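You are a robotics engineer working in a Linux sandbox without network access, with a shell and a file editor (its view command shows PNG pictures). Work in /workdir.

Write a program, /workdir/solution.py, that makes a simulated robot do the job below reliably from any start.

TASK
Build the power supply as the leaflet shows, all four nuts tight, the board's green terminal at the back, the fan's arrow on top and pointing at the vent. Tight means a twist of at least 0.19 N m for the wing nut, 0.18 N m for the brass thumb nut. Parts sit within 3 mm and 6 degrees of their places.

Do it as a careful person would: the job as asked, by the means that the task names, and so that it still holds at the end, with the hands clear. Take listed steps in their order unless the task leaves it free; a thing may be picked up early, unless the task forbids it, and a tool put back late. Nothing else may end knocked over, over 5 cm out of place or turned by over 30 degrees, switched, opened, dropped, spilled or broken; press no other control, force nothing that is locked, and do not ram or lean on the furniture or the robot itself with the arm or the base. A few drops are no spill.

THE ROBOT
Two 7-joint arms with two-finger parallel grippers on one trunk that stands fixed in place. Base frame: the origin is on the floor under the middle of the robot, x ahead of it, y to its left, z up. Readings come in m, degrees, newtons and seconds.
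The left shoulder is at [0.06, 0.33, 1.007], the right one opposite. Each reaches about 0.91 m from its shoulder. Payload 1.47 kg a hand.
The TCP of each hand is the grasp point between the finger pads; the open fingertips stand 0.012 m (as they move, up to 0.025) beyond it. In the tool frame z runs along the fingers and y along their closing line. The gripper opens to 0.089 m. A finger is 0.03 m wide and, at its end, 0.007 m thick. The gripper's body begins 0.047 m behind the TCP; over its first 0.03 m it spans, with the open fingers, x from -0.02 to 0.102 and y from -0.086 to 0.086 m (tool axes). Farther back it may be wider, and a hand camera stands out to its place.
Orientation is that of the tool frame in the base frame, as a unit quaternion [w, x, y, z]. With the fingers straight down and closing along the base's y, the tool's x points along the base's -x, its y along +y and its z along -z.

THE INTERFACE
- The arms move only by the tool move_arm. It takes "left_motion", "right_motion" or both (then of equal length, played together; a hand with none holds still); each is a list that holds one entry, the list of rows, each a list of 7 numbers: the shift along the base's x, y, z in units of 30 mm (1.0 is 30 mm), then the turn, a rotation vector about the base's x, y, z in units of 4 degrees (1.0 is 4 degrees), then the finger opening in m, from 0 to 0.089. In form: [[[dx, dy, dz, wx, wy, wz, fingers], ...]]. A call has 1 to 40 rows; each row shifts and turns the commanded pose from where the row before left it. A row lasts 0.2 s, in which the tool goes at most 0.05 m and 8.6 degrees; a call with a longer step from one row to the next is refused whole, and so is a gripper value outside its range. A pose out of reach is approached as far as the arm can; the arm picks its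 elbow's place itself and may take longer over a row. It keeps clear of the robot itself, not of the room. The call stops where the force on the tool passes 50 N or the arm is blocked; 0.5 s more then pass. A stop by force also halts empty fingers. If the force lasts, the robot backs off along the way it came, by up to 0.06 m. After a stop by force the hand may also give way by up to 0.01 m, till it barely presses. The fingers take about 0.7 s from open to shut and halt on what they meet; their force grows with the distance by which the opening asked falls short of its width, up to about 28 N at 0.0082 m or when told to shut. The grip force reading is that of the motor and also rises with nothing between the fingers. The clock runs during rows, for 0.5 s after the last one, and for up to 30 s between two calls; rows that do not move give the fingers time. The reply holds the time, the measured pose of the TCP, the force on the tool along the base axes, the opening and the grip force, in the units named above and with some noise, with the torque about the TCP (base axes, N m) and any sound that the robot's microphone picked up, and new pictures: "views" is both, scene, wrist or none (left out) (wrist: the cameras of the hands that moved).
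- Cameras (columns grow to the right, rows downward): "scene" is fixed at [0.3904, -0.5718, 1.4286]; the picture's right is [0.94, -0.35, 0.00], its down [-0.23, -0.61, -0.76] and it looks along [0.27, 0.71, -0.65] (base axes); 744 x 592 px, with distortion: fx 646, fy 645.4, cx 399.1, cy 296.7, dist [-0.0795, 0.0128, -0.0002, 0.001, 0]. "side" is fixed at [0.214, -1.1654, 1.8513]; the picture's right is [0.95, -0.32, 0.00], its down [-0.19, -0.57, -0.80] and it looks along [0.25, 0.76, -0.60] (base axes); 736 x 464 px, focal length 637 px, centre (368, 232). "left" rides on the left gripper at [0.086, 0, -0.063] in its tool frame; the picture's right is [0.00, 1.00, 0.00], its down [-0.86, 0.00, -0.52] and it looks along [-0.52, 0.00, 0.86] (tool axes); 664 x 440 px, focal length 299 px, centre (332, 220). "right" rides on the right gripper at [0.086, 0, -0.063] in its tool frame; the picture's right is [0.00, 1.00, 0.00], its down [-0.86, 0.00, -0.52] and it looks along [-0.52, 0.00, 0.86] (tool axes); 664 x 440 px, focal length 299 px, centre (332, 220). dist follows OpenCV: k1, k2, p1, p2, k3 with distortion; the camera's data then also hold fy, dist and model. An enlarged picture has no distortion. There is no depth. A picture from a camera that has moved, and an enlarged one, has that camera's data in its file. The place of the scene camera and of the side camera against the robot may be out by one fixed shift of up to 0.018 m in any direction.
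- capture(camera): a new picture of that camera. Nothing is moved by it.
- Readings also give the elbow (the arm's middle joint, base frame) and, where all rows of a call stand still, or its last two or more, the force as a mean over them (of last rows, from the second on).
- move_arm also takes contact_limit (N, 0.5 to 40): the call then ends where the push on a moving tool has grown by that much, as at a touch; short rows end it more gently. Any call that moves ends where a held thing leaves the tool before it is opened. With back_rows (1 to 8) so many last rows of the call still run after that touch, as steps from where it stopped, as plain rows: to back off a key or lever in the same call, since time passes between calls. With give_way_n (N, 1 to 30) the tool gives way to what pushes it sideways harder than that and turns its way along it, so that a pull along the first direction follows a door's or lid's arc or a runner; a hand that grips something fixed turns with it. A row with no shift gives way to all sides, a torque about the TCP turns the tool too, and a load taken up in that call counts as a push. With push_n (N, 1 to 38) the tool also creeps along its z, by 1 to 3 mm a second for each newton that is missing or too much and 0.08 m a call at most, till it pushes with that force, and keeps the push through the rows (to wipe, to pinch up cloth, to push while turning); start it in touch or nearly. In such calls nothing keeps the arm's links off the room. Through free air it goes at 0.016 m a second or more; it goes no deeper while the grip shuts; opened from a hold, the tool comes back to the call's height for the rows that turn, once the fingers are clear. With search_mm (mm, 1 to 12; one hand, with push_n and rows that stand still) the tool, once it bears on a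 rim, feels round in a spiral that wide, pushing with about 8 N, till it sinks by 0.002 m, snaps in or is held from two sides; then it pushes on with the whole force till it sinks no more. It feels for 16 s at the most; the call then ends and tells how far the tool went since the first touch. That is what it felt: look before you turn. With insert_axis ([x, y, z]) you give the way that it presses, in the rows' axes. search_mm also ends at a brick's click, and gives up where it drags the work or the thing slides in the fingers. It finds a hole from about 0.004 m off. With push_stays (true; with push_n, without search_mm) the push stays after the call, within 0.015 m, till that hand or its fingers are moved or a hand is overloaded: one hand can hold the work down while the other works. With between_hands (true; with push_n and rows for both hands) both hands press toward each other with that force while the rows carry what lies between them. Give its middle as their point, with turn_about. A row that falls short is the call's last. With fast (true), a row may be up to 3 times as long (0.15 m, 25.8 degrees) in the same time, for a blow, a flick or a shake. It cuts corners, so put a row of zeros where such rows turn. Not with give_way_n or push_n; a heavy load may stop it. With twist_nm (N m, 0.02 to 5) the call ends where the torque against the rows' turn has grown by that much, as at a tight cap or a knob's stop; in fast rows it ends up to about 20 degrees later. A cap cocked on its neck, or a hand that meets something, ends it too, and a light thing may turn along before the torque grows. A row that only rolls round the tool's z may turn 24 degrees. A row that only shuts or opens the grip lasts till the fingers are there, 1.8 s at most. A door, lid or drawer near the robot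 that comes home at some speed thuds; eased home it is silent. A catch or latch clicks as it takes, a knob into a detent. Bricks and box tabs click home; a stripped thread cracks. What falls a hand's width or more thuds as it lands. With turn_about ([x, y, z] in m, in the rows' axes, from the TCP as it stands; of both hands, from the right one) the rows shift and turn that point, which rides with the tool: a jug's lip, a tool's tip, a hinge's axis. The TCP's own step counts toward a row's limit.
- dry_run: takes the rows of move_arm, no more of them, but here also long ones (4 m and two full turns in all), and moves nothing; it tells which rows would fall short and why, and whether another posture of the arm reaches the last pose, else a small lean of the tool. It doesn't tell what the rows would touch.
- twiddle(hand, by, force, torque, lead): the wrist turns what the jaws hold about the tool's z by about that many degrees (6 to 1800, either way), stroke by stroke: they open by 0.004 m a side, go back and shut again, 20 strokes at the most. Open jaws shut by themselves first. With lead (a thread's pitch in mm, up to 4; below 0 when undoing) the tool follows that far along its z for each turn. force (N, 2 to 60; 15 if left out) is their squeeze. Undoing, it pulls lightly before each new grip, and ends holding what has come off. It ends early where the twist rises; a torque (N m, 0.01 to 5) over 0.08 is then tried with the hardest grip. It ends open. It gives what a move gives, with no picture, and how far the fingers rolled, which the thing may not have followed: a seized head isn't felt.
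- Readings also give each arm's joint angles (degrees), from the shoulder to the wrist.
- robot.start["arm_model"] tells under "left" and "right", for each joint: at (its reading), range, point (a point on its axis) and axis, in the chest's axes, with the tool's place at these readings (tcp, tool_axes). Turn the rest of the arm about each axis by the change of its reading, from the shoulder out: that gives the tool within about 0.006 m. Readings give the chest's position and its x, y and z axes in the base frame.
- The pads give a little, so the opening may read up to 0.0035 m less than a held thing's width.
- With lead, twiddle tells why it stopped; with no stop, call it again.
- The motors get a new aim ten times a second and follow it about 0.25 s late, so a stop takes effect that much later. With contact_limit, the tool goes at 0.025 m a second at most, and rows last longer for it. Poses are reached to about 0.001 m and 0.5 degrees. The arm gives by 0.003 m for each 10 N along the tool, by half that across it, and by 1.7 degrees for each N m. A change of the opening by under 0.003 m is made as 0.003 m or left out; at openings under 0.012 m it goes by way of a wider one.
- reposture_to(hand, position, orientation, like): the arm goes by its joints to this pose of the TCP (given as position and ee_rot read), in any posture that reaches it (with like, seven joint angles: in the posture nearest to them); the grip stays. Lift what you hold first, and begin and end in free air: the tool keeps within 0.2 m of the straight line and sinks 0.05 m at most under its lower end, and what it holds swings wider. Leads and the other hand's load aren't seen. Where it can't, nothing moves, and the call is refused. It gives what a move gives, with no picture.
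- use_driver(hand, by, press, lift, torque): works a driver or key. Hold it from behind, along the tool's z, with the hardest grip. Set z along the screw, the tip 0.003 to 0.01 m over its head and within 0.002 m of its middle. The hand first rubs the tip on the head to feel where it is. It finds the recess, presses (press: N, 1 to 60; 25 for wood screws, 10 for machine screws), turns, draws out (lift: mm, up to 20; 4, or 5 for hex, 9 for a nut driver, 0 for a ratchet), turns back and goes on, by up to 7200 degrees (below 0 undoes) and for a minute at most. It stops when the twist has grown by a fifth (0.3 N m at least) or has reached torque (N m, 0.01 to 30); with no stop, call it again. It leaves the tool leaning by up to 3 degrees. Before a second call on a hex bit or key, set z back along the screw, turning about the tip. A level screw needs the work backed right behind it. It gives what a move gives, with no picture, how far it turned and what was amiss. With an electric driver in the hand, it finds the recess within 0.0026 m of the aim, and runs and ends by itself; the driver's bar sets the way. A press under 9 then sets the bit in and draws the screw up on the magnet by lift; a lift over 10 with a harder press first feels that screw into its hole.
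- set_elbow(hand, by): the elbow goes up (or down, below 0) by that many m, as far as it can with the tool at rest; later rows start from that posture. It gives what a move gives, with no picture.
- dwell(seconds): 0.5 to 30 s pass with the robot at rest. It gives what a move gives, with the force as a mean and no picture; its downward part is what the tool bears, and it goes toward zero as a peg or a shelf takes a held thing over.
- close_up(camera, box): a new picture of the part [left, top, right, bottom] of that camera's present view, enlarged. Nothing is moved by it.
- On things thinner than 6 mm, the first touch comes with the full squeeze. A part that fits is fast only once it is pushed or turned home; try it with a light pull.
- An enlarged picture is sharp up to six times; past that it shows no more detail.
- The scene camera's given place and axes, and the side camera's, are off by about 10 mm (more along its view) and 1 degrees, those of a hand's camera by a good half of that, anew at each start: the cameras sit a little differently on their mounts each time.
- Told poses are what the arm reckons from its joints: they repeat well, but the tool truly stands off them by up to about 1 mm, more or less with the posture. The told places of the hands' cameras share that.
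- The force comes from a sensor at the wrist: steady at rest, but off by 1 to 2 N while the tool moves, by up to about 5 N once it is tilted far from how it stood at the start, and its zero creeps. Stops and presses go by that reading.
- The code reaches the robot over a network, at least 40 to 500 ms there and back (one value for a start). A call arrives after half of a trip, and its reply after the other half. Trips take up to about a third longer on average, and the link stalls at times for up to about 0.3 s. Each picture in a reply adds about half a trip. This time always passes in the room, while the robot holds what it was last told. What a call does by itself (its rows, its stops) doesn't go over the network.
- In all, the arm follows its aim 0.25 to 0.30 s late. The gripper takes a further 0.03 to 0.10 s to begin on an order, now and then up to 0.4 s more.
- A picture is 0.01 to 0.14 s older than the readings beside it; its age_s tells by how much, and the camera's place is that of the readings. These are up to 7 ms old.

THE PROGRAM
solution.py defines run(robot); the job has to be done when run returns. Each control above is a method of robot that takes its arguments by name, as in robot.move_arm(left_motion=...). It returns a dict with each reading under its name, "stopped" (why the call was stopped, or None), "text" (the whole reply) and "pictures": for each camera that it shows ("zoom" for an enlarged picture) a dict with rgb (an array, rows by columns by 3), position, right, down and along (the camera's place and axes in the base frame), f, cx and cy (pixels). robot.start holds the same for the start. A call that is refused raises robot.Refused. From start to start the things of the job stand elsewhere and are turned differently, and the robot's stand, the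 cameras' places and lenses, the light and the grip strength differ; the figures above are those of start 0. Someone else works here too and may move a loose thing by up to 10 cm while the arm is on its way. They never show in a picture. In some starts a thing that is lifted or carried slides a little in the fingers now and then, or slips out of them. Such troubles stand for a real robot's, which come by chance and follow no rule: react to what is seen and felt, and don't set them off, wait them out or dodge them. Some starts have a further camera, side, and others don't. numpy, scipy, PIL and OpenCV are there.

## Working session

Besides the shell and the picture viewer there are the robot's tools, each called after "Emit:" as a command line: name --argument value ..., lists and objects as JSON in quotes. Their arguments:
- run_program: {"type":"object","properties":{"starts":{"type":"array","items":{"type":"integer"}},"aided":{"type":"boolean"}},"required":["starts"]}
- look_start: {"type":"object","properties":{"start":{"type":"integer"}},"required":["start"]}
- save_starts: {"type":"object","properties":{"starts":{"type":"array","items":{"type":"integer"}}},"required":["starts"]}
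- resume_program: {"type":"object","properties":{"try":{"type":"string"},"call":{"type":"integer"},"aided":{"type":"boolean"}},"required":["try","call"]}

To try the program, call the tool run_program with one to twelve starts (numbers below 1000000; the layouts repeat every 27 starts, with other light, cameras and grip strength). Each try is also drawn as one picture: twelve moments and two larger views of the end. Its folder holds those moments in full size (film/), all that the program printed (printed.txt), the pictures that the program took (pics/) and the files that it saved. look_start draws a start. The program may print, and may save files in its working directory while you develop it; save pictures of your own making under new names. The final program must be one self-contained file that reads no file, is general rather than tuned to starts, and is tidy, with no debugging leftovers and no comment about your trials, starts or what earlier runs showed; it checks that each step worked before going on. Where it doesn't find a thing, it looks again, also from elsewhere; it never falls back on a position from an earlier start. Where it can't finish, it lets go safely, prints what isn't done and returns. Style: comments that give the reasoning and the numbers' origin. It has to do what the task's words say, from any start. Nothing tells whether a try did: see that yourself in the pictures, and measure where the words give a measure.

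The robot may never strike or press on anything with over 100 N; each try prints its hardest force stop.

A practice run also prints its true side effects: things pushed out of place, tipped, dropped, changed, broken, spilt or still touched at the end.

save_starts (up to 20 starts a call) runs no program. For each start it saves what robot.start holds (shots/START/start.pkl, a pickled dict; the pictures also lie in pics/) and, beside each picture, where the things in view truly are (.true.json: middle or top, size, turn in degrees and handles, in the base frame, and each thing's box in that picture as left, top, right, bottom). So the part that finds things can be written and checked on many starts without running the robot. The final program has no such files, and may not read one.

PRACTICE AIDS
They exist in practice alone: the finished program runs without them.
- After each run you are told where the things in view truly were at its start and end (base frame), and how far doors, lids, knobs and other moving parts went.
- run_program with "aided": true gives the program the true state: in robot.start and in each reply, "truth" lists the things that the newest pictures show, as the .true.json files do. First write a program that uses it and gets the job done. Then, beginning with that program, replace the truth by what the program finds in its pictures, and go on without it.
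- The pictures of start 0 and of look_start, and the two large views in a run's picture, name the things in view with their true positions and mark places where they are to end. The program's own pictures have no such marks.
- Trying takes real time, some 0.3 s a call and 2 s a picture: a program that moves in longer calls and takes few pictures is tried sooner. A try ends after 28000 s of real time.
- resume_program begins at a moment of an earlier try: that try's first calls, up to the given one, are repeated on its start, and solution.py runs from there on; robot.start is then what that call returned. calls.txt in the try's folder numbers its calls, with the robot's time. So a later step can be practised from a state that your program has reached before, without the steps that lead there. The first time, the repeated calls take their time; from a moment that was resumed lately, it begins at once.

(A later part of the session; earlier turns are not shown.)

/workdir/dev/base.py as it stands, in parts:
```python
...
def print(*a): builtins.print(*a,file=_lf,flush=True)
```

```bash
cd /workdir && cat src/g_plan.py src/h_crew.py
```

```text
# ---------------------------------------------------------------------------
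# Planning: which arm takes a part how, and where it must be set down in between.
# ---------------------------------------------------------------------------

GAP = 5  # between each pad and the part while the fingers pass it
SIGHT = np.array([-0.7, 0, 0.7])  # from the camera to the fingertips, in the tool frame


@functools.cache
def hand_points(width, opening):
    """Points round the space that the fingertips sweep as they shut, and points round the rest of the hand."""
    tip = fingertip(width)
    rim = [(x, 0) for x in np.linspace(-13.3, 13.3, 6)] + [(x, up) for x in (-15.8, 15.8) for up in range(3, 41, 6)]
    rib = [(0, 11)] + [(x, up) for x in (-7.8, 7.8) for up in range(11, 45, 6)]
    layers = np.linspace(width / 2, opening / 2 + 7, 2 + int(opening - width) // 10)
    tips = [(x, y, tip - up) for x, up in rim for y in layers] + [(x, opening / 2 + 14, tip - up) for x, up in rib]
    rest = Shape(HAND.solids + fingers(opening).solids[-2:], step=20).points
    return np.vstack([tips, np.multiply(tips, (1, -1, 1))]), rest[np.unique(rest // 14, True, axis=0)[1]]


def strain(arm, tools, looking=True):
    """How awkward each pose of the tool is; infinite if the arm cannot take it or its camera would see too little."""
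    costs = np.full(len(tools), np.inf)
    tilt, slant = np.degrees(np.arccos(np.clip(-tools[:, 2, 2], -1, 1))), np.degrees(abs(tools[:, 2, 1]))
    oblique = np.degrees(np.arccos(-tools[:, 2, :3] @ SIGHT)) * looking
    spare = arm.spare_reach(tools)
    index = np.flatnonzero((tilt < 72) & (slant < 27) & (oblique < 66) & (spare > 12))
    if len(index):
        spin = arm.lean_and_spin(tools[index])[1]
        # Poses that differ by a few millimetres only are equally sound, so one stands in for them.
        _, first, twin = np.unique(tools[index, :3, :3].round(2), True, True, axis=0)
        sound = arm.solve(tools[index[first]])[1][twin.ravel()] & (abs(spin) < 155)
        total = ((tilt / 45) ** 2 + (slant / 15) ** 2 + (oblique / 55) ** 2 + 10 / spare)[index] + (spin / 150) ** 2
        costs[index[sound]] = total[sound]
    return costs


def lift_needed(relief, tools, width, opening, margin=1):
    """By how much each pose has to be raised to keep the fingertips just clear, and the hand well clear."""
    tips, rest = hand_points(width, opening)
    return np.concatenate([np.maximum(relief.intrusion(tips, some, margin) + 0.2, relief.intrusion(rest, some, 10) + 4)
                           for some in np.array_split(tools, 1 + len(tools) // 500)])


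class Stop:
    """Poses, all equally good, at which a part is taken or left; the tool may stay higher than that by give."""

    def __init__(self, poses, relief, give=0.6, taking=False, final=False, cost=0.0):
        self.poses, self.relief, self.give = poses, relief, give
        self.taking, self.final, self.cost = taking, final, cost

    def table(self, arm, grips):
        """For each grip: its cost here, and the part's pose that gives that cost."""
        tools = (self.poses[:, None] @ grips.tool).reshape(-1, 4, 4)
        costs, lifts = strain(arm, tools, self.taking or self.final), np.zeros(len(tools))
        widths = np.tile(np.ceil(grips.width), len(self.poses))
        for width in np.unique(widths[np.isfinite(costs)]):
            some = np.flatnonzero(np.isfinite(costs) & (widths == width))
            lifts[some] = lift_needed(self.relief, tools[some], width, min(width + 2 * GAP, OPEN))
            costs[some] += np.where(lifts[some] > self.give, np.inf, 0.15 * np.maximum(lifts[some] + 1, 0))
            # A near miss is allowed, but room to spare is better.
            some = some[lifts[some] <= self.give]
            wide = lift_needed(self.relief, tools[some], width, min(width + 2 * GAP, OPEN), 4)
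            costs[some] += np.clip(wide - np.maximum(lifts[some], 0), 0, 6) / 4
        costs, lifts = costs.reshape(len(self.poses), -1), lifts.reshape(len(self.poses), -1)
        best, each = costs.argmin(0), np.arange(len(grips))
        poses = self.poses[best]
        poses[:, 2, 3] += np.maximum(lifts[best, each], 0)
        return np.where(grips.firm | (not self.final), costs[best, each] + self.cost, np.inf), poses


def best_move(arms, grips, source, targets):
    """The cheapest way to take a part at the source and leave it at one of the targets."""
    best = SimpleNamespace(cost=np.inf)
    for arm in arms:
        costs, poses = source.table(arm, grips)
        costs += grips.cost
        for target in sorted(targets, key=lambda stop: stop.cost):
            index = np.flatnonzero(costs + target.cost < best.cost)
            index = index[np.argsort(costs[index])[:1200]]
            if len(index):
                totals, ends = target.table(arm, grips[index])
                totals += costs[index]
                if totals.min() < best.cost:
                    i, end = index[totals.argmin()], ends[totals.argmin()]
                    best = SimpleNamespace(cost=totals.min(), arm=arm, grip=grips[[i]], tool=poses[i] @ grips.tool[i],
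                                           target=target, end=end)
    return best


def free_spots(bench, relief, arms):
    """Up to three places on the mat with room round them, those within easy reach of both arms first."""
    spots = placed(bench.chassis.pose, box(range(-360, 361, 15), range(-170, 81, 15), (MAT_Z - FLOOR_Z,)))
    spots[:, 2] = MAT_Z
    columns, rows = relief.cells(spots).T
    room = cv2.distanceTransform(np.uint8(relief.maps[0] < MAT_Z + 2), cv2.DIST_L2, 3)[rows, columns]
    merit = np.minimum(room, 80) - 0.1 * np.max([norm(spots - arm.shoulder, axis=1) for arm in arms], axis=0)
    merit[room < 42] = -np.inf
    for _ in range(3):
        if np.isfinite(merit.max()):
            yield (spot := spots[merit.argmax()])
            merit[norm(spots - spot, axis=1) < 150] = -np.inf


def resting_stops(arms, kind, spot, relief, rests, onward):
    """The stops for leaving a part at the spot in one of these rests, each with the cost of going on from there."""
    for attitude in kind.all_round(rests, 30):
        taken = Stop(kind.alike(standing(kind.shape, attitude, spot)), relief, taking=True)
        # Each further move is a further chance of a mishap.
        cost = best_move(arms, kind.grips, taken, onward).cost + 2
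        leans = [np.eye(4)]
        if attitude[2, 2] > 0.99 and kind.lean:
            headings = (0, 180) if kind.fold else range(0, 360, 30)
            leans += [frame(turn=(0, 0, heading)) @ frame(turn=(0, kind.lean, 0)) @ frame(turn=(0, 0, -heading))
                      for heading in headings]
        for lean in leans * bool(np.isfinite(cost)):
            poses = kind.alike(standing(kind.shape, attitude @ lean, spot))
            yield Stop(poses, relief, 3, cost=cost + norm(turn_of(lean)) / 25)


def plan_assembly(bench, arms, part, seat):
    """The next move that brings the part toward its seat, with the cost of the whole way."""
    kind, relief = part.kind, bench.relief(bench.bodies(without=part))
    source = Stop(kind.alike(part.pose), relief, taking=True)
    goal = Stop(kind.alike(seat), relief, kind.drop, final=True)
    best = best_move(arms, kind.grips, source, [goal])
    if best.cost < 9 or all(np.isinf(source.table(arm, kind.grips)[0]).all() for arm in arms):
        return best
    # Stand it up on the mat and take it anew. One that is far from upright has to lie on its side first.
    for spot in free_spots(bench, relief, arms):
        stops = list(resting_stops(arms, kind, spot, relief, kind.rests[:1], [goal]))
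        if not kind.reversible and (part.pose[2, 2] < -0.6 or kind.fold == 1 and abs(part.pose[2, 1]) > 0.7):
            stops = list(resting_stops(arms, kind, spot, relief, kind.rests[1:3], stops))
        best = min(best, best_move(arms, kind.grips, source, stops), key=lambda move: move.cost)
        if np.isfinite(best.cost):
            break
    return best


def plan_clearing(bench, arms, part):
    """A move that takes the part out of a tight place by any pinch at all, and leaves it as it lies on free mat."""
    relief, attitude = bench.relief(bench.bodies(without=part)), frame(turn=turn_of(part.pose))
    closings = [inv(attitude) @ frame(turn=(0, 0, heading)) @ frame(turn=(slant, 0, 0))
                for heading in range(0, 360, 10) for slant in (-24, -12, 0, 12, 24)]
    grips = grips_of([loose_pinch(part.shape, closing, range(-15, 75, 10)) for closing in closings],
                     (-8, -4, -2, 0, 1, 2, 3, 4.5, 6.5, 9), (-15, -13, -11.5, -10, -7, 0, 7, 10, 12, 14))
    grips = np.concatenate([grips, part.kind.grips]).view(np.recarray)
    attitudes = [frame(turn=(0, 0, yaw)) @ attitude for yaw in range(0, 360, 30)]
    stops = [Stop(np.array([standing(part.shape, attitude, spot) for attitude in attitudes]), relief, 5, cost=rank)
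             for rank, spot in enumerate(free_spots(bench, relief, arms))]
    # Failing a square pinch, the jaws come in askew and the part turns to suit them as they shut.
    for skews in ([(0, 0, 0)], [(12, 5, 0), (-12, 5, 0), (0, 5, 12), (0, 5, -12)], [(22, 0, 0), (-22, 0, 0)]):
        moves = []
        for skew in skews:
            askew = grips.copy()
            askew.tool = grips.tool @ turned_about((0, 0, 20), skew)
            moves.append(best_move(arms, askew, Stop(part.pose[None], relief, taking=True), stops))
        if np.isfinite((best := min(moves, key=lambda move: move.cost)).cost):
            break
    return best


def plan(bench, arms, part, seat):
    """The next move for this part: toward its seat, else out of a tight place, else a neighbour out of its way."""
    move = plan_assembly(bench, arms, part, seat)
    move.part = part
    near = [other for other in bench.loose
            if not other.raised and norm(other.middle - part.middle) < other.shape.radius + part.shape.radius + 45]
    for other in sorted(near, key=lambda other: norm(other.middle - part.middle)):
        if move.cost > 22:
            clearing = plan_clearing(bench, arms, other)
            clearing.part, clearing.cost = other, clearing.cost + 12
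            move = min(move, clearing, key=lambda move: move.cost)
    return move if np.isfinite(move.cost) else None


# ---------------------------------------------------------------------------
# Getting about and looking.
# ---------------------------------------------------------------------------

class Trouble(Exception):
    """A step did not work; another look and another try may mend it."""


class Crew:
    """Both arms at the bench. One works while the other waits at its side."""

    def __init__(self, robot):
        self.arms = [Arm(robot, 'right'), Arm(robot, 'left')]
        self.bench, self.working = None, None

    # Getting about

    @staticmethod
    def raised(arm, pose, level):
        """The pose at that level or higher, drawn in as far as the arm's reach demands."""
        pose = frame(Z * max(level - pose[2, 3], 0)) @ pose
        while arm.spare_reach(pose) < 6:
            pose = frame((arm.shoulder - pose[:3, 3]) * (0.005, 0.005, 0)) @ pose
        return pose

    def gate(self, arm, pose):
        """A high pose in front of the leaflet, from which the arm can swing freely."""
        behind = placed(inv(self.bench.chassis.pose), pose[:3, 3])[1]
        place = pose[:3, 3] - max(behind, 0) * self.bench.chassis.pose[:3, 1]
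        return self.raised(arm, frame(place) @ aimed(arm.bearing(place) + arm.lean_and_spin(pose)[1], 15), 950)

    def cross(self, arm, goal, load=None):
        """Up, across and down in straight lines, no higher than needed."""
        relief = self.bench.relief(self.bench.bodies())
        points = np.vstack([*hand_points(round(arm.width), round(arm.width))] + ([] if load is None else [load]))
        for level in range(760, 1100, 15):
            corners = [self.raised(arm, pose, level) for pose in (arm.aim, goal)]
            if relief.intrusion(points, np.array(arm.way(*corners, 12, 5)), 10).max() < -8:
                break
        way = [arm.aim]
        for corner in (*corners, goal):
            if not np.allclose(corner, way[-1]):
                # The motors lag, so a row's rest keeps them from cutting the corner.
                way += arm.way(way[-1], corner, 45 if load is None else 25) + [corner]
        if stopped := arm.play(way[1:]):
            raise Trouble(f'the {arm.side} arm was stopped: {stopped}')

    def travel(self, arm, goal):
        """Takes the empty hand to the goal. A long way is made by the joints, which keeps the elbow up."""
        if self.working not in (None, arm):
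            self.park(self.working)
        self.working = arm
        if len(arm.way(arm.aim, goal)) > 4:
            self.cross(arm, self.gate(arm, arm.aim))
            arm.swing(self.gate(arm, goal))
        self.cross(arm, goal)
        if not arm.at(goal, 5):
            arm.aim = arm.pose
            raise Trouble(f'the {arm.side} arm fell short')

    def park(self, arm):
        place = np.array([400, 470 * np.sign(arm.shoulder[1]), 1030])
        if self.bench:
            self.cross(arm, self.gate(arm, arm.aim))
        if not arm.swing(frame(place) @ aimed(arm.bearing(place), 20)):
            raise Trouble(f'the {arm.side} arm cannot get out of the way')
        self.working = None

    def hover(self, arm, tool, least, load=None):
        """The pose over the tool pose, by the least height or more, at which the hand and its load are clear."""
        points = np.vstack(hand_points(OPEN, OPEN) if load is None else [*hand_points(*[round(arm.width)] * 2), load])
        height = self.bench.relief(self.bench.bodies()).intrusion(points, tool, 10) + 10
        return self.raised(arm, tool, tool[2, 3] + max(height, least))

    def overlook(self, point, distance):
        """Brings a camera over the point, that of the working arm if it is near enough. Returns its arm."""
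        for arm in sorted(self.arms, key=lambda arm: norm(point - arm.shoulder) - 100 * (arm is self.working)):
            square = azimuth(self.bench.chassis.pose[:3, 1]) - arm.bearing(point)
            if (pose := arm.vantage(point, distance, square)) is not None:
                self.travel(arm, pose)
                return arm
        raise Trouble('neither camera can get there')

    # Looking

    def find_chassis(self):
        """Finds the chassis, and with its help measures how each camera sits on its hand."""
        right, left = self.arms
        self.park(left)
        for side in (0, 200, -200):
            right.swing(right.vantage(np.array([620, side, FLOOR_Z]), 420, -20))
            first, = right.look(None)
            trials = [slide(CHASSIS, [frame((x, y, FLOOR_Z), yaw * Z) for yaw in range(-126, -53, 4)], first, 85)[:1]
                      for x in (620, 740) for y in range(side - 240, side + 241, 120)]
            pose = max(sum(trials, []), key=lambda trial: trial[0])[1]
            chassis = Estimate(pose, (30, 30, 1), (0.02, 0.02, 10), CHASSIS)
            if self.calibrate(right, chassis, 60, [first]):
                break
        else:
            raise Trouble('the chassis is nowhere to be seen')
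        self.bench = Bench(Estimate(chassis.pose, 0.4, (0.02, 0.02, 0.1), CHASSIS))
        self.park(right)
        if not any(self.calibrate(left, self.bench.chassis, spin, []) for spin in (-60, -20, 20)):
            raise Trouble('the left camera cannot be calibrated')
        self.working = left

    @staticmethod
    def calibrate(arm, chassis, spin, earlier):
        pose = arm.vantage(chassis.pose[:3, 3], 230, spin)
        if pose is None or not arm.swing(pose):
            return False
        views = arm.look(None, (placed(pose, 10 * Z), 45))
        calibrate(views)
        fit([chassis], [(chassis, view) for view in earlier], (12, 6, 3))
        share = calibrate(earlier + views, chassis)
        log('cal', arm.side, share, agreement(chassis, views[:1])[0], pv(inv(CAMERA_MOUNT) @ arm.mount.pose), pv(chassis.pose))  #DEV
        return share > 0.5 and agreement(chassis, views[:1])[0] > 0.55

    def find_leaflet(self):
        """The leaflet stands close behind the mat, and the hands must not knock it over."""
        bench = self.bench
        for side in (0, 120, -120):
            view, = self.overlook(bench.point(side, 130), 420).look(None)
            poses = [frame((0, 180, TABLE_Z - FLOOR_Z), (0, 0, yaw)) for yaw in range(-24, 25, 2)]
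            trials = [Estimate(pose, (20, 20, 2), (0.5, 0.5, 4), LEAFLET)
                      for _, pose in slide(LEAFLET, bench.chassis.pose @ poses, view, 170)[:3]]
            for trial in trials:
                fit([trial], [(trial, view)], (12, 6, 3, 2))
            bench.leaflet = max(trials, key=lambda trial: agreement(trial, [view])[0])
            log('leaflet', agreement(bench.leaflet, [view]), pv(inv(bench.chassis.pose) @ bench.leaflet.pose))  #DEV
            snap(view, [bench.leaflet], 'leaflet')  #DEV
            if agreement(bench.leaflet, [view])[0] > 0.4:
                return

    def examine(self, arm, point, kinds, span, guesses=()):
        """Takes an enlarged picture of the point and notes the part that lies there, if any."""
        radius = max(kind.shape.radius for kind in kinds) + span
        view, = arm.look((point, radius), screens=self.bench.screens())
        if part := self.bench.recognise(view, point, kinds, span, guesses):
            part.views = [view]
            self.bench.add(part)
        for b in self.bench.last_trials[:1]: log('examine', bool(part), b.kind.name, b.share, b.evidence, placed(inv(self.bench.chassis.pose), b.middle), 'tilt', angle_between(Z, b.pose[:3, 2]), b.raised); snap(view, [b], f'{bool(part)} {b.kind.name} {b.share:.2f}')  #DEV
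        return part

    def scan(self, point, distance):
        """Looks down on the bench round the point and examines whatever stands out from the ground."""
        bench, arm = self.bench, self.overlook(point, distance)
        view, = arm.look(None)
        snap(view, [], 'scan')  #DEV
        for kinds, span, misses in ((LARGE, 35, 2), (SMALL, 12, 3)):
            tried = []
            while misses:
                grid, odd = bench.oddities(view, large=kinds is LARGE)
                odd[~view.inside(view.project(grid)[0], 1.2 * span * view.f / distance + 10)] = 0
                odd[norm(grid - point, axis=-1) > 0.7 * distance] = 0
                for spot in tried:
                    odd[norm(grid - spot, axis=-1) < 1.5 * span] = 0
                if odd.max() < 0.25:
                    break
                tried.append(grid.reshape(-1, 3)[odd.argmax()])
                misses -= not self.examine(arm, tried[-1], kinds, span)

    def survey(self, enough=lambda: False, distance=340, inward=0):
        """Scans the whole bench, out along one row and back along the other, or until enough is found."""
        for x, y in ((-110, 40), (-330, 40), (-310, -120), (-100, -120), (100, -120), (310, -120), (330, 40), (110, 40)):
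            if not enough():
                self.scan(self.bench.point(x - np.sign(x) * inward, y, -10), distance)

    def search(self, kind, near):
        """Makes sure that a loose part of this kind is known, looking first where one was last seen."""
        def enough():
            return any(part.kind is kind for part in self.bench.loose)

        if not enough() and near is not None:
            self.scan(near, 280)
        self.survey(enough)
        if not enough():
            # It may have been taken for something else, so start afresh, from other places.
            self.bench.loose.clear()
            self.survey(distance=290, inward=-60)
        if not enough():
            raise Trouble(f'no {kind.name} is to be seen')

    def read_fan(self, fan):
        """Looks at the fan from one side after another till it is clear where its arrow is."""
        for offset in ring(120, 0, corners=5):
            if read_arrow(fan):
                break
            arm = self.overlook(fan.middle - offset, 270)
            fan.views += arm.look((fan.middle, 60), screens=self.bench.screens())
            snap(fan.views[-1], [fan], 'round')  #DEV
        read_arrow(fan)
        log('arrow', fan.votes, pv(fan.pose))  #DEV
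```

```bash
cd /workdir && cat src/i_fitter.py dev/debug.py dev/stage1.py dev/build.py dev/m.py dev/tplan.py dev/lib.py
```

```text
# ---------------------------------------------------------------------------
# Handling the parts.
# ---------------------------------------------------------------------------

def way_out(tool):
    """The most upward direction in which the fingers slide off what lies between them."""
    way = Z - tool[2, 1] * tool[:3, 1]
    return way / norm(way)


class Fitter(Crew):
    """Takes the parts to their seats."""

    def __init__(self, robot):
        super().__init__(robot)
        self.last_seen = {}

    def confirm(self, arm, part):
        """Looks at a loose part from where the hand is, and returns it as it lies now."""
        self.bench.loose.remove(part)
        self.last_seen[part.kind] = part.middle
        guess = Part(part.kind, part.pose, part.spread[:3], part.spread[3:], part.raised, part.foot)
        seen = self.examine(arm, part.middle, [part.kind], 15, [guess])
        if not seen:
            raise Trouble(f'the {part.kind.name} is not where it was')
        if seen.kind is FAN:
            seen.views += part.views * bool(norm(seen.middle - part.middle) < 4)
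            self.read_fan(seen)
        return seen

    def approach(self, part, seat):
        """Brings a hand over whatever is to be moved next for this part, and returns that move."""
        if part.kind is FAN:
            self.read_fan(part)
        looks = []
        while move := plan(self.bench, self.arms, part, seat):
            arm, hover = move.arm, self.hover(move.arm, move.tool, 40)
            log('plan', move.part.kind.name, arm.side, move.cost, 'final', move.target.final, 'give', move.target.give, 'grip', move.grip.width, move.grip.cost, 'tilt', tilt_of(move.tool), tilt_of(move.end @ move.grip.tool[0]), 'spare', arm.spare_reach(move.tool))  #DEV
            # The arm's errors change with its posture, so the last look should be from near the grip.
            near = len(arm.way(arm.aim, hover, 25, 25)) == 1 or len(looks) > 2
            self.travel(arm, hover)
            if near and looks[-1:] == [(arm, move.part)] or len(looks) > 5:
                return move
            seen = self.confirm(arm, move.part)
            part = seen if move.part is part else part
            looks.append((arm, seen))
        self.bench.loose.remove(part)
        raise Trouble(f'there is no way to take the {part.kind.name}')

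    @staticmethod
    def lower(arm, goal, way, careful):
        """Comes down along the way to the goal, the last stretch slowly. Returns by how much a touch kept it short."""
        near = frame(way * careful) @ goal
        # The force reading wavers by 2 N while the arm moves.
        if not arm.glide(near, step=5, rest=1, contact_limit=5):
            arm.settle(near)
            arm.shift(-way * careful, step=1.5, rest=1, contact_limit=4)
        log('lower', arm.pose[:3, 3] - goal[:3, 3], arm.read('ft_force'), str(arm.reading['stopped'])[:18])  #DEV
        return (arm.pose - goal)[:3, 3] @ way

    def withdraw(self, arm, opening):
        """Lets go and draws the hand up, to where it can open fully and look."""
        arm.grip(opening)
        arm.shift(way_out(arm.aim) * 20, step=7)
        arm.glide(self.hover(arm, arm.aim, 20), rest=1)
        arm.grip(OPEN)

    def take(self, move):
        arm, part, width = move.arm, move.part, move.grip.width[0]
        opening, way = min(width + 2 * GAP, OPEN), way_out(move.tool)
        arm.glide(frame(way * (arm.aim - move.tool)[2, 3] / way[2]) @ move.tool, opening, rest=3)
        short = self.lower(arm, move.tool, way, 6)
        if short < 2.5:
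            arm.grip(0)
        log('take', part.kind.name, 'width', width, arm.width, 'force', arm.read('ft_force'))  #DEV
        snap(arm.look((placed(arm.pose, 20 * Z), 50))[0], [part], 'take')  #DEV
        # The pads give by up to 3.5 mm, and a loose pinch may settle into a narrower one.
        least = width - 5 if move.grip.firm[0] else width / 2
        if short >= 2.5 or not least < arm.width < width + 4:
            self.withdraw(arm, opening)
            raise Trouble(f'the fingers missed the {part.kind.name}')
        self.bench.loose.remove(part)
        move.grip.tool[0] = move.grip.tool[0] @ inv(move.tool) @ arm.pose
        move.held = arm.width
        arm.shift(way * 15, step=4)

    def check_hold(self, move):
        """Raises Trouble if the part has left the fingers."""
        arm = move.arm
        if arm.width < move.held / 2:
            self.last_seen[move.part.kind] = np.r_[arm.pose[:2, 3], MAT_Z]
            arm.grip(OPEN)
            raise Trouble(f'the {move.part.kind.name} slipped out of the fingers')

    def carry(self, move, pose):
        """Brings the held part over this pose, low enough for a good look."""
        load = placed(inv(move.grip.tool[0]), move.part.shape.points)
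        try:
            self.cross(move.arm, self.hover(move.arm, pose @ move.grip.tool[0], 12, load), load)
        finally:
            self.check_hold(move)

    def sight(self, move):
        """Measures how the part is held and where the chassis is from here. Returns the tool pose for setting it down."""
        arm, kind, chassis = move.arm, move.part.kind, self.bench.chassis
        expected = inv(move.grip.tool[0])
        close, = arm.look((placed(arm.pose @ expected, kind.shape.middle), kind.shape.radius + 25))
        held = grip_seen(close, kind, expected)
        if held is None:
            return None
        move.grip.tool[0] = inv(held)
        costs, poses = Stop(move.end[None], move.target.relief, move.target.give + 4).table(arm, move.grip)
        if np.isinf(costs[0]):
            return None
        if not move.target.final:
            return poses[0] @ inv(held)
        close.screens += [*self.bench.screens(), (kind.shape, close.tool @ held)]
        whole, = arm.look(None, screens=close.screens[1:])
        whole.slack = close.slack = slack = Estimate(np.eye(4), 1, 0.15)
        fit([slack], [(chassis, whole), (chassis, close)], (2.5, 1.5, 0.8))
        log('sight', agreement(chassis, [whole]), agreement(chassis, [close]), pv(slack.pose), 'lift', (poses[0] - move.end)[2, 3])  #DEV
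        snap(close, [chassis], 'sight')  #DEV
        return poses[0] @ inv(held) @ inv(slack.pose)

    def put(self, move):
        """Sets the held part down at the move's target. Returns whether that worked; if not, it is still held."""
        arm, kind = move.arm, move.part.kind
        for attempt in range(4):
            self.carry(move, move.end)
            tool = self.sight(move)
            self.check_hold(move)
            if tool is None:
                return False
            above = frame(Z * (arm.aim - tool)[2, 3]) @ tool
            arm.glide(above, step=10)
            if not move.target.final:
                self.lower(arm, tool, Z, 6)
                return True
            entry = kind.entry - (move.end - self.seat)[2, 3]
            short = self.lower(arm, tool, Z, entry + 3)
            self.check_hold(move)
            if short < 1.5 or short < min(entry - 4, kind.drop):
                return True
            arm.glide(above, step=5)
        return False

    def transfer(self, move):
        """Makes one move. Returns whether the part was left at the move's target, rather than taken back."""
        arm, part = move.arm, move.part
        self.take(move)
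        done = self.put(move)
        if not done:
            self.carry(move, move.tool @ inv(move.grip.tool[0]))
            self.lower(arm, move.tool, Z, 15)
        part = Part(part.kind, arm.pose @ inv(move.grip.tool[0]), raised=0 if done else part.raised)
        self.bench.loose.append(part)
        self.withdraw(arm, min(move.grip.width[0] + 2 * GAP, OPEN))
        return part, done

    def seated(self, arm, part, seat):
        """Looks at a part on its seat. Returns how high it sits, or None if it is not there."""
        self.bench.loose.remove(part)
        view, = arm.look((placed(seat, part.shape.middle), part.shape.radius + 15), screens=self.bench.screens())
        pose = min(part.kind.alike(seat), key=lambda pose: norm(turn_of(inv(pose) @ part.pose)))
        trials = [Part(part.kind, frame(height * Z) @ pose, (0.5, 0.5, 2), (2, 2, 10))
                  for height in (0, (part.middle - placed(pose, part.shape.middle))[2])]
        for trial in trials:
            fit([trial], [(trial, view)])
            trial.share = agreement(trial, [view])[0]
        best = max(trials, key=lambda trial: trial.share)
        off = best.middle - placed(seat, part.shape.middle)
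        log('seated', part.kind.name, [t.share for t in trials], off, angle_between(best.pose[:3, 2], pose[:3, 2]))  #DEV
        snap(view, [best], f'seated {best.share:.2f}')  #DEV
        return best if best.share > 0.45 and norm(off[:2]) < 2.5 else None

    def fit_part(self, kind, seat):
        """Gets one part of this kind onto the seat."""
        bench, self.seat = self.bench, seat
        for _ in range(14):
            try:
                self.search(kind, self.last_seen.get(kind))
                part = min((part for part in bench.loose if part.kind is kind),
                           key=lambda part: norm(part.middle - seat[:3, 3]))
                move = self.approach(part, frame(Z * kind.thread) @ seat)
                part, done = self.transfer(move)
                if not (done and move.target.final):
                    self.confirm(move.arm, part)
                    continue
                self.last_seen[kind] = seat[:3, 3]
                if part := self.seated(move.arm, part, seat):
                    bench.fitted.append(part)
                    return part
            except Trouble as trouble:
                print(f'Trying again: {trouble}.')
                log('TROUBLE', trouble)  #DEV
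        raise Trouble(f'a {kind.name} would not go to its place')
import os,time,traceback,pickle
np.set_printoptions(precision=2,suppress=True,linewidth=200)
_D=SimpleNamespace(log=None,n=0,calls=0,t=0,trace=None,t0=time.time())
def _fmt(x):
    if isinstance(x,(float,np.floating)): return f'{x:.2f}'
    if isinstance(x,(list,tuple)): return '('+' '.join(map(_fmt,x))+')'
    return str(x)
def log(*a):
    if _D.log is None: _D.log=open('log.txt','w')
    print(f'[{_D.t:.0f}s p{_D.n}]',*map(_fmt,a),file=_D.log,flush=True)
def pv(T): return np.r_[T[:3,3],turn_of(T)]
def tilt_of(T): return round(angle_between(-Z,T[:3,0])-90)
def trace(arm,control,arguments):
    if _D.trace is None: _D.trace=open('trace.txt','w')
    _D.t=arm.reading['time_s']; rows=arguments.get(arm.side+'_motion',[[]])[0]
    print(f'{_D.t:.1f}',arm.side[0],control[:4],len(rows),arm.pose[:3,3].round(1),'err',(arm.pose-arm.aim)[:3,3].round(1) if control=='move_arm' else '',f'w{arm.width:.1f}','F',arm.read('ft_force'),'T',arm.read('torque'),arm.read('joint angles').round().astype(int),arm.reading['stopped'] or '',file=_D.trace,flush=True)
    if 'sound' in arm.reading['text'] or 'heard' in arm.reading['text']: log('SOUND',[l for l in arm.reading['text'].split('\n') if 'sound' in l or 'heard' in l])
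def snap(view,bodies,label):
    os.makedirs('dbg',exist_ok=True); im=view.rgb[...,::-1].copy()
    for b in bodies:
        if m:=view.match(b,0.6):
            for p,n,c in zip(m.pixels,m.normals,m.clarity*np.exp(-(m.offsets/m.reach)**2)):
                t=n[::-1]*(1,-1)*1.5
                cv2.line(im,tuple(int(x) for x in (p+t)*16),tuple(int(x) for x in (p-t)*16),(0,0,255) if c<.3 else (255,0,255) if c<.6 else (255,255,0),1,cv2.LINE_AA,4)
    cv2.putText(im,f'{_D.n} {label}',(6,28),0,0.9,(0,0,255),2); cv2.imwrite(f'dbg/{_D.n:03d}.jpg',im)
    pickle.dump(dict(jpg=cv2.imencode('.png',view.rgb)[1],f=view.f,c=view.centre+.5,tool=view.tool,slack=view.slack.pose,mount=view.mount.pose,width=getattr(view,'width',89),bodies=[(getattr(getattr(b,'kind',None),'name',None),b.pose) for b in bodies]),open(f'dbg/{_D.n:03d}.pkl','wb'))
    _D.n+=1
def run(robot):
    f=Fitter(robot)
    try:
        f.find_chassis(); f.find_leaflet(); f.survey()
        log('SURVEY',sorted(p.kind.name[:3]+f'{p.share:.2f}' for p in f.bench.loose))
        for kind,seats in STEPS:
            for s in seats:
                f.fit_part(kind,f.bench.chassis.pose@frame(s)); log('DONE',kind.name)
    except Exception: log(traceback.format_exc())
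    log('cpu',time.process_time(),'real',time.time()-_D.t0)
import glob,sys,re
def source(dev=True):
    s=''.join(open(f).read() for f in sorted(glob.glob('/workdir/src/[a-y]_*.py')))
    if dev: return s
    return '\n'.join(l for l in s.split('\n') if '#DEV' not in l)
if __name__=='__main__':
    mode=sys.argv[1]
    s=source(mode!='final')
    if mode!='final':
        for extra in sys.argv[1:]: s+='\n\n'+open(f'/workdir/dev/{extra}.py').read()
    open('/workdir/solution.py','w').write(s); compile(s,'solution.py','exec'); print(len(s.split('\n')),'lines')
import sys,cv2,numpy as np,glob
run=sorted(glob.glob(f'/workdir/runs/*{sys.argv[1]}'))[-1]; ids=[]
for a in sys.argv[3:]:
    ids+=list(range(int(a.split('-')[0]),int(a.split('-')[-1])+1))
cols=int(sys.argv[2]); w=min(664,1600//cols); h=w*440//664
ims=[cv2.resize(cv2.imread(f'{run}/dbg/{i:03d}.jpg'),(w,h),interpolation=cv2.INTER_AREA) for i in ids]
ims+=[ims[0]*0]*(-len(ims)%cols)
cv2.imwrite('/tmp/m.png',np.vstack([np.hstack(ims[k:k+cols]) for k in range(0,len(ims),cols)]))
import sys; sys.path.insert(0,'/workdir/dev')
from lib import *
import truth
from tfind import NAMES
HARD=pickle.load(open('/workdir/dev/hard.pkl','rb'))
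def world(i,seed=0):
    rng=np.random.default_rng(i+100*seed)
    class R: start=pickle.load(open(f'/workdir/shots/{i}/start.pkl','rb'))
    arms=[Arm(R,'right'),Arm(R,'left')]; c,yaw,_,_=truth.chassis(i); C=frame((*(c*1000),761),(0,0,np.degrees(yaw)))
    B=Bench(Estimate(C,0,0,CHASSIS)); g=B.relief([])
    for t in truth.things(i):
        k=NAMES[t['name']]; p=np.array(t['centre'])*1000; tl=t['tilt']%180; y=t['yaw']+180*rng.integers(2)
        if k is WING_NUT: A=frame(turn=(0,0,y+90))@frame(turn=(0,tl,0))@frame(turn=(0,0,16.3*rng.choice([-1,1])))
        elif 0<tl<30:
            r=ring(40,0); h=g.height(p+r); ax=np.cross((h-h.mean())@r,Z); A=frame(turn=ax/norm(ax)*tl)@frame(turn=(0,0,t['yaw']))
        else: A=frame(turn=(0,0,t['yaw'] if k is FAN and not tl else y))@frame(turn=(0,tl,0))
        P=Part(k,frame(p)@A@frame(-k.shape.middle),raised=k.pedestal); P.pose=frame((0,0,-g.gap(P)))@P.pose
        if k is BOARD: P.pose=C@frame((214.7,14.2,3.5))
        for j,n,H in HARD:
            if j==i and n==k.name and norm(placed(C@H,k.shape.middle)-p)<10: P.pose=C@H
        B.add(P)
    return arms,B
def tilt(T): return round(90-angle_between(-Z,T[:3,0]))
def settle(k,P):
    best=None
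    for tl,roll in k.rests+(((180,0),) if k.reversible else ()):
        for T in k.turns:
            up=(frame(turn=(0,tl,0))@frame(turn=(0,0,roll))@T)[2,:3]; u=P[:3,:3]@up; a=angle_between(u,Z)
            if best is None or a<best[0]: best=(a,np.cross(u,Z))
    return standing(k.shape,frame(turn=best[1]/(norm(best[1])+1e-9)*best[0])@frame(turn=turn_of(P)),np.r_[placed(P,k.shape.middle)[:2],MAT_Z])
if __name__=='__main__':
  for i in map(int,sys.argv[1:]):
    arms,B=world(i); out=f'{i}:'; t0=time.process_time()
    for k,seats in STEPS:
        for s in seats:
            seat=B.chassis.pose@frame(s); part=min((p for p in B.loose if p.kind is k),key=lambda p:norm(p.middle-seat[:3,3])); o=''
            for n in range(5):
                m=plan(B,arms,part,seat)
                if m is None: o+='FAIL'; break
                c,ps=m.target.table(m.arm,m.grip)
                o+=('' if m.part is part else m.part.kind.name[:2].upper())+('*' if m.target.give==5 else '')+f"{m.arm.side[0]}{m.cost:.0f}({-tilt(m.tool)},{-tilt(ps[0]@m.grip.tool[0])})"
                if m.target.final: break
                m.part.pose=settle(m.part.kind,ps[0])
            if m is None or n>(k is WING_NUT) or m.cost>6: out+=f' {k.name[:3]} {o}'
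            B.loose.remove(part); part.pose=seat; B.fitted.append(part)
    print(out,f'[{time.process_time()-t0:.0f}s]',flush=True)
import sys,pickle,time,os,glob,json
os.environ.setdefault('OMP_NUM_THREADS','1'); os.environ.setdefault('OPENBLAS_NUM_THREADS','1')
sys.path.insert(0,'/workdir/dev')
import build
for _f in sorted(glob.glob('/workdir/src/[a-y]_*.py')): exec(compile(open(_f).read(),_f,'exec'))
from mont import mont
def log(*a): pass
snap=trace=log
np.set_printoptions(precision=2,suppress=True,linewidth=170)
def overlay(view,bodies,up=1,label='',crop=None,found=False):
    im=cv2.resize(view.rgb[...,::-1],None,fx=up,fy=up,interpolation=cv2.INTER_CUBIC); allp=[]
    for b in bodies:
        m=view.match(b,0.6)
        if not m: continue
        px=m.found-m.normals*m.offsets[:,None]; allp.append(px)
        q=m.clarity*np.exp(-(m.offsets/m.reach)**2)
        for p,n,c in zip(px,m.normals,q):
            t=n[::-1]*(1,-1)*2; a=((p+.5)*up-.5+t)*16; bb=((p+.5)*up-.5-t)*16
            cv2.line(im,tuple(int(x) for x in a),tuple(int(x) for x in bb),(0,0,255) if c<.3 else (255,0,255) if c<.6 else (255,255,0),1,cv2.LINE_AA,4)
    if crop and allp:
        P=np.vstack(allp)*up; c=(P.min(0)+P.max(0))/2; r=(P.max(0)-P.min(0)).max()*crop/2+4
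        s=400/(2*r); im=cv2.warpAffine(im,np.array([[s,0,200-s*c[0]],[0,s,200-s*c[1]]]),(400,400),flags=cv2.INTER_AREA if s<1 else cv2.INTER_LINEAR)
    elif crop: im=cv2.resize(im,(400,400))
    cv2.putText(im,label,(4,18),0,0.55,(0,0,255),2)
    return im
def told(p):
    T=np.eye(4); T[:3,:3]=Rotation.from_matrix(np.c_[p['right'],p['down'],p['along']]).as_matrix(); T[:3,3]=np.array(p['position'])*1000; return T
def load_old(run,mode='cam'):
    L=pickle.load(open(f'/workdir/runs/{run}/log.pkl','rb')); mounts={h:Estimate(CAMERA_MOUNT,8,0.7) for h in('left','right')}; V=[]; last=None
    for i,e in enumerate(L):
        if e['cam'] not in mounts: continue
        T=told(e['pic'])@inv(CAMERA_MOUNT)
        if mode=='tcp': T[:3,3]=np.array(e['state'][e['cam']+'_position'])*1000
        if last is None or norm(T-last)>0.5: slack=Estimate(np.eye(4),0.5,0.1)
        last=T
        scr=[(gripper_shape(round(e['state'][e['cam']+'_gripper_width']*1000)),T)] if 'gripper_shape' in globals() else []
        v=View(e['pic'],T,slack,mounts[e['cam']],scr); v.tag=e['tag']; v.i=i; v.hand=e['cam']; v.state=e['state']; V.append(v)
    return V,mounts
def pv(T): return np.r_[T[:3,3],turn_of(T)]
from scipy.spatial import cKDTree
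def shape_fit(builder,par,names,bodies_views,free=(),reach=0.8,sig=1.0):
    """one Gauss-Newton step on shape parameters jointly with poses; bodies_views: [(body,[views])]"""
    base=builder(**par); D=[]
    for n in names:
        s=builder(**{**par,n:par[n]+0.04})
        f=np.c_[s.points,s.left+s.right]; _,j=cKDTree(f).query(np.c_[base.points,base.left+base.right])
        d=s.points[j]-base.points; t=base.strides/norm(base.strides,axis=1)[:,None]; d-=t*(d*t).sum(1)[:,None]
        d[norm(d,axis=1)>0.2]=0; D.append(d/0.04)
    D=np.array(D); tree=cKDTree(base.points)
    U=[b for b,_ in bodies_views]+list(free); k=len(names)
    H=np.diag(np.r_[np.full(k,sig**-2.),np.concatenate([e.spread**-2. for e in U])])
    g=H@np.r_[np.zeros(k),np.concatenate([pv(inv(e.pose)@e.prior) for e in U])]
    for body,views in bodies_views:
        body.shape=base
        for view in views:
            m=view.match(body,reach)
            if not m: continue
            world=placed(body.pose,m.points); px,depth=view.project(world); n=m.normals; r=m.offsets
            sl=np.c_[n,-((px-view.centre)*n).sum(1)/view.f]@view.camera[:3,:3].T*(view.f/depth)[:,None]
            fr={body:(body.pose,1),view.mount:(view.camera,-1),view.slack:(view.tool@view.slack.pose,-1)}
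            J=np.zeros((len(r),len(U),6))
            for i,u in enumerate(U):
                if u in fr:
                    P,s=fr[u]; J[:,i]=s*np.c_[sl@P[:3,:3],np.radians(np.cross(world-P[:3,3],sl))@P[:3,:3]]
            J=np.c_[(D[:,tree.query(m.points)[1]]*(sl@body.pose[:3,:3])).sum(2).T,J.reshape(len(r),-1)]
            w=m.clarity*m.weights/5/(.16+(.1/m.scale)**2)/(1+(3*r/m.reach)**2)
            H+=J.T@(J*w[:,None]); g+=J.T@(r*w)
    x=np.linalg.solve(H,g); sd=np.sqrt(np.diag(inv(H)))
    for n,d in zip(names,x): par[n]=par[n]+float(d)
    for u,s in zip(U,x[k:].reshape(-1,6)): u.pose=u.pose@frame(s[:3],s[3:])
    base=builder(**par)
    for b,_ in bodies_views: b.shape=base
    return ' '.join(f'{n}={par[n]:.2f}'+('?' if s>.25 else '') for n,s in zip(names,sd))
import inspect
def defaults(f): return {k:v.default for k,v in inspect.signature(f).parameters.items()}
def load_cal(mode='cam'):
    V,mounts=load_old('006_start0',mode); C=pickle.load(open('/workdir/dev/cal.pkl','rb'))
    mounts['left'].pose=CAMERA_MOUNT@frame((-8.85,-.9,-.3),np.degrees([.0029,-.0008,-.0032]))
    mounts['right'].pose=CAMERA_MOUNT@frame((-3.2,2.9,-7.3),np.degrees([.0015,.0101,-.0012]))
    for v in V:
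        T=np.eye(4); T[:3,:3]=Rotation.from_matrix(C[v.i]['R']).as_matrix(); T[:3,3]=C[v.i]['c']*1000
        v.slack.pose=inv(v.tool)@T@inv(v.mount.pose)
    return V,mounts
def load_views(run):
    L=pickle.load(open(f'/workdir/runs/{run}/views.pkl','rb')); mounts={h:Estimate(CAMERA_MOUNT,6,0.6) for h in('left','right')}; V=[]; last=None
    for e in L:
        T=e['tool']
        if last is None or norm(T-last)>0.5: slack=Estimate(np.eye(4),0.5,0.1)
        last=T
        pic=dict(rgb=cv2.imdecode(e['png'],1),f=e['f'],cx=e['c'][0],cy=e['c'][1])
        v=View(pic,T,slack,mounts[e['hand']],[(fingers(round(e['width'])),T)]); v.tag=e['tag']; v.hand=e['hand']; v.width=e['width']; V.append(v)
        v.tiles=[View(dict(rgb=cv2.imdecode(t['png'],1),f=t['f'],cx=t['c'][0],cy=t['c'][1]),T,slack,mounts[e['hand']],v.screens) for t in e.get('tiles',[])]
    return V,mounts
def load_run(run):
    V,m=load_views(run); M,C,S=pickle.load(open(f'/workdir/runs/{run}/cal.pkl','rb'))
    for h in m: m[h].pose=M[h]
    for v,s in zip(V,S): v.slack.pose=s
    return V,m,C
RUNS=[r.split('/')[-2] for r in sorted(glob.glob('/workdir/runs/*/cal.pkl'))]
```

```bash
cd /workdir && ls runs | tail -8 && head -12 runs/013_start0/calls.txt | cut -c1-150 && wc -l runs/013_start0/calls.txt && sed -n 24,62p runs/013_start0/log.txt | cut -c1-190 && cat dev/truth.py && python - <<'E'
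import json
t=json.load(open('/workdir/shots/0/pics/000_scene.true.json')); print(str(t)[:1500])
E
```

```text
012_start101
012_start107
012_start84
012_start88
012_start91
012_start94
013_start0
013_start2
1 3.7 s reposture_to
2 8.5 s reposture_to
3 8.7 s capture
4 15.1 s reposture_to
5 15.3 s capture
6 15.6 s close_up
7 19.2 s move_arm
8 22.2 s reposture_to
9 25.2 s reposture_to
10 25.4 s capture
11 25.8 s close_up
12 29.2 s move_arm
472 runs/013_start0/calls.txt
[94s p26] examine True spacer 0.99 57.08 [315.06 -56.9   -1.68] tilt 0.13 0
[94s p27] examine True spacer 0.98 54.99 [271.24 -40.98  -1.66] tilt 0.14 0
[94s p28] examine True spacer 0.99 52.91 [ 247.54 -160.79   -1.63] tilt 0.10 0
[94s p29] examine True spacer 0.99 50.52 [ 202.73 -166.87   -1.63] tilt 0.13 0
[113s p32] examine False fan 0.41 18.59 [264.59 132.76  21.15] tilt 3.23 0
[113s p33] examine False fan 0.29 -26.07 [426.41  76.6    4.93] tilt 89.18 0
[113s p34] examine False spacer 0.46 10.01 [250.84 170.73 -13.67] tilt 89.12 0
[113s p35] examine False thumb nut 0.43 11.36 [270.92 166.76  -8.77] tilt 92.67 0
[113s p36] examine False thumb nut 0.37 4.93 [270.33 145.81  -8.91] tilt 90.42 0
[132s p38] examine False fan 0.35 5.58 [260.82 128.8   21.4 ] tilt 3.77 0
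[132s p39] examine True fan 0.78 116.55 [263.63 134.03  16.04] tilt 14.88 0
[132s p40] SURVEY (boa0.86 fan0.78 rub0.82 rub0.90 spa0.98 spa0.99 spa0.99 spa0.99 ste0.81 ste0.96 thu0.84 thu0.89 tra0.68 tra0.93 win0.83 win0.86)
[132s p40] plan spacer right 4.85 final True give 12 grip [14.] [1.28] tilt 30 30 spare 170.99
[145s p40] examine True spacer 0.99 46.81 [274.48 -41.19  -1.59] tilt 0.07 0
[145s p41] plan spacer left 4.66 final True give 12 grip [14.] [0.81] tilt 45 45 spare 33.39
[156s p41] examine True spacer 0.99 40.69 [271.87 -40.78  -1.76] tilt 0.64 0
[156s p42] plan spacer right 4.86 final True give 12 grip [14.] [1.28] tilt 29 30 spare 162.79
[168s p42] examine True spacer 0.99 47.34 [274.09 -41.04  -1.46] tilt 0.12 0
[168s p43] plan spacer left 4.74 final True give 12 grip [14.] [1.28] tilt 30 30 spare 16.26
[178s p43] examine True spacer 0.99 47.73 [272.39 -40.51  -1.79] tilt 0.13 0
[178s p44] plan spacer right 4.86 final True give 12 grip [14.] [1.28] tilt 30 30 spare 167.20
[189s p44] examine True spacer 0.99 46.81 [274.32 -41.12  -1.56] tilt 0.12 0
[189s p45] plan spacer left 4.71 final True give 12 grip [14.] [1.28] tilt 30 30 spare 17.00
[200s p45] examine True spacer 1.00 48.00 [271.67 -40.24  -1.72] tilt 0.08 0
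[200s p46] plan spacer right 4.92 final True give 12 grip [14.] [1.28] tilt 30 30 spare 148.05
[224s p46] lower [0.84 0.04 0.15] [-1.1  0.2  0.6] None
[225s p46] take spacer width 14.00 13.70 force [-1.4  0.4  1.1]
[232s p47] grip spacer 11 0.91 0.32 [ -1.36   1.61   3.96   1.99 -16.97   1.98]
[232s p48] sight (0.55 774.15) (0.73 320.88) [-0.86 -0.02  0.55 -0.26 -0.55 -0.1 ] lift 0.00
[242s p49] lower [ 0.31 -0.   15.43] [-1.1  0.5  2.1] stopped in row 9 (right hand): the force on the tool changed by as much as was asked; the commanded pose now lies on the row's line, as 
[244s p49] grip spacer 0 0.74 0.74 [ 0.08 -0.15 -0.02 -0.13  0.22 -0.07]
[244s p50] sight (0.94 659.04) (0.90 309.10) [-1.23 -0.38  0.07 -0.17  0.13 -0.01] lift 0.00
[251s p51] lower [-0.18 -0.1  15.24] [-0.9  0.8  1.8] stopped in row 8 (right hand): the force on the tool changed by as much as was asked; the commanded pose now lies on the row's line, as 
[254s p51] grip spacer 0 0.77 0.77 [ 0.19 -0.02 -0.14 -0.04  0.23  0.05]
[254s p52] sight (0.93 647.44) (0.91 303.13) [-1.56 -0.35  0.13 -0.23  0.1  -0.08] lift 0.00
[264s p53] lower [-0.43  0.01 15.21] [-0.7  0.6  1.2] stopped in row 9 (right hand): the force on the tool changed by as much as was asked; the commanded pose now lies on the row's line, as 
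[266s p53] grip spacer 0 0.81 0.81 [ 0.28  0.01 -0.27  0.    0.32  0.04]
[266s p54] sight (0.92 664.81) (0.90 312.02) [-1.34 -0.37  0.01 -0.18  0.12 -0.06] lift 0.00
[273s p55] lower [-0.18  0.04 15.24] [-1.1  0.9  1.7] stopped in row 9 (right hand): the force on the tool changed by as much as was asked; the commanded pose now lies on the row's line, as 
import json,glob,numpy as np
def things(i):
    th={}
    for f in sorted(glob.glob(f'/workdir/shots/{i%27}/pics/*.true.json')):
        for t in json.load(open(f))['things']: th[(t['name'],tuple(t['centre']))]=t
    return list(th.values())
def chassis(i):
    T=things(i); b=[t for t in T if t['name']=='rectifier board'][0]
    P=np.array([t['centre'][:2] for t in T if t['name'] in('rubber pad','steel clamp disc')]).mean(0)
    d=np.array(b['centre'][:2])-P
    yaw=np.arctan2(d[1],d[0])-np.arctan2(98,480)
    R=np.array([[np.cos(yaw),-np.sin(yaw)],[np.sin(yaw),np.cos(yaw)]])
    return np.array(b['centre'][:2])-R@[0.2147,0.0142],yaw,R,d@R
if __name__=='__main__':
    S=np.array([[0.06,0.33],[0.06,-0.33]])
    for i in range(27):
        c,yaw,R,d=chassis(i)
        s=''
        for n,p in dict(B1=(-100,0),B2=(-22,0),FL=(32,-46),BL=(32,46),BR=(84,46),slot=(127,0),board0=(215,14)).items():
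            X=c+R@np.array(p)/1000; s+=f' {n} '+'/'.join(f'{x*1000:.0f}' for x in np.linalg.norm(S-X,axis=1))
        b=[t for t in things(i) if t['name']=='rectifier board'][0]
        print(i,(c*1000).round(),round(np.degrees(yaw),1),b['yaw'],(d*1000).round(),s)
{'time_s': 0.0, 'things': [{'name': 'rubber pad', 'centre': [0.574, 0.279, 0.764], 'size': [0.056, 0.056, 0.003], 'yaw': -88.0, 'tilt': 0, 'foot_top_z': [0.763, 0.766], 'box': [294, 246, 327, 268]}, {'name': 'ring transformer', 'centre': [0.741, 0.262, 0.768], 'size': [0.06, 0.06, 0.032], 'yaw': 4.0, 'tilt': 0, 'foot_top_z': [0.752, 0.784], 'box': [389, 224, 424, 252]}, {'name': 'steel clamp disc', 'centre': [0.664, 0.282, 0.764], 'size': [0.048, 0.048, 0.002], 'yaw': -88.0, 'tilt': 0, 'foot_top_z': [0.763, 0.765], 'box': [347, 237, 375, 254]}, {'name': 'rubber pad', 'centre': [0.571, 0.379, 0.764], 'size': [0.056, 0.056, 0.003], 'yaw': -88.0, 'tilt': 0, 'foot_top_z': [0.763, 0.766], 'box': [278, 216, 310, 235]}, {'name': 'ring transformer', 'centre': [0.782, 0.483, 0.765], 'size': [0.06, 0.06, 0.032], 'yaw': -32.0, 'tilt': 19, 'foot_top_z': [0.736, 0.793], 'box': [369, 166, 400, 188]}, {'name': 'steel clamp disc', 'centre': [0.661, 0.382, 0.764], 'size': [0.048, 0.048, 0.002], 'yaw': -88.0, 'tilt': 0, 'foot_top_z': [0.763, 0.765], 'box': [329, 207, 355, 224]}, {'name': 'nylon spacer', 'centre': [0.548, -0.141, 0.759], 'size': [0.014, 0.014, 0.014], 'yaw': -112.0, 'tilt': 0, 'foot_top_z': [0.752, 0.766], 'box': [375, 451, 387, 467]}, {'name': 'nylon spacer', 'centre': [0.676, -0.206, 0.759], 'size': [0.014, 0.014, 0.014], 'yaw': -12.0, 'tilt': 0, 'foot_top_z': [0.752, 0.766], 'box': [491, 461, 504, 478]}, {'name': 'nylon spacer', 'centre': [0.556, -0.186, 0.759], 'size': [0.0
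```

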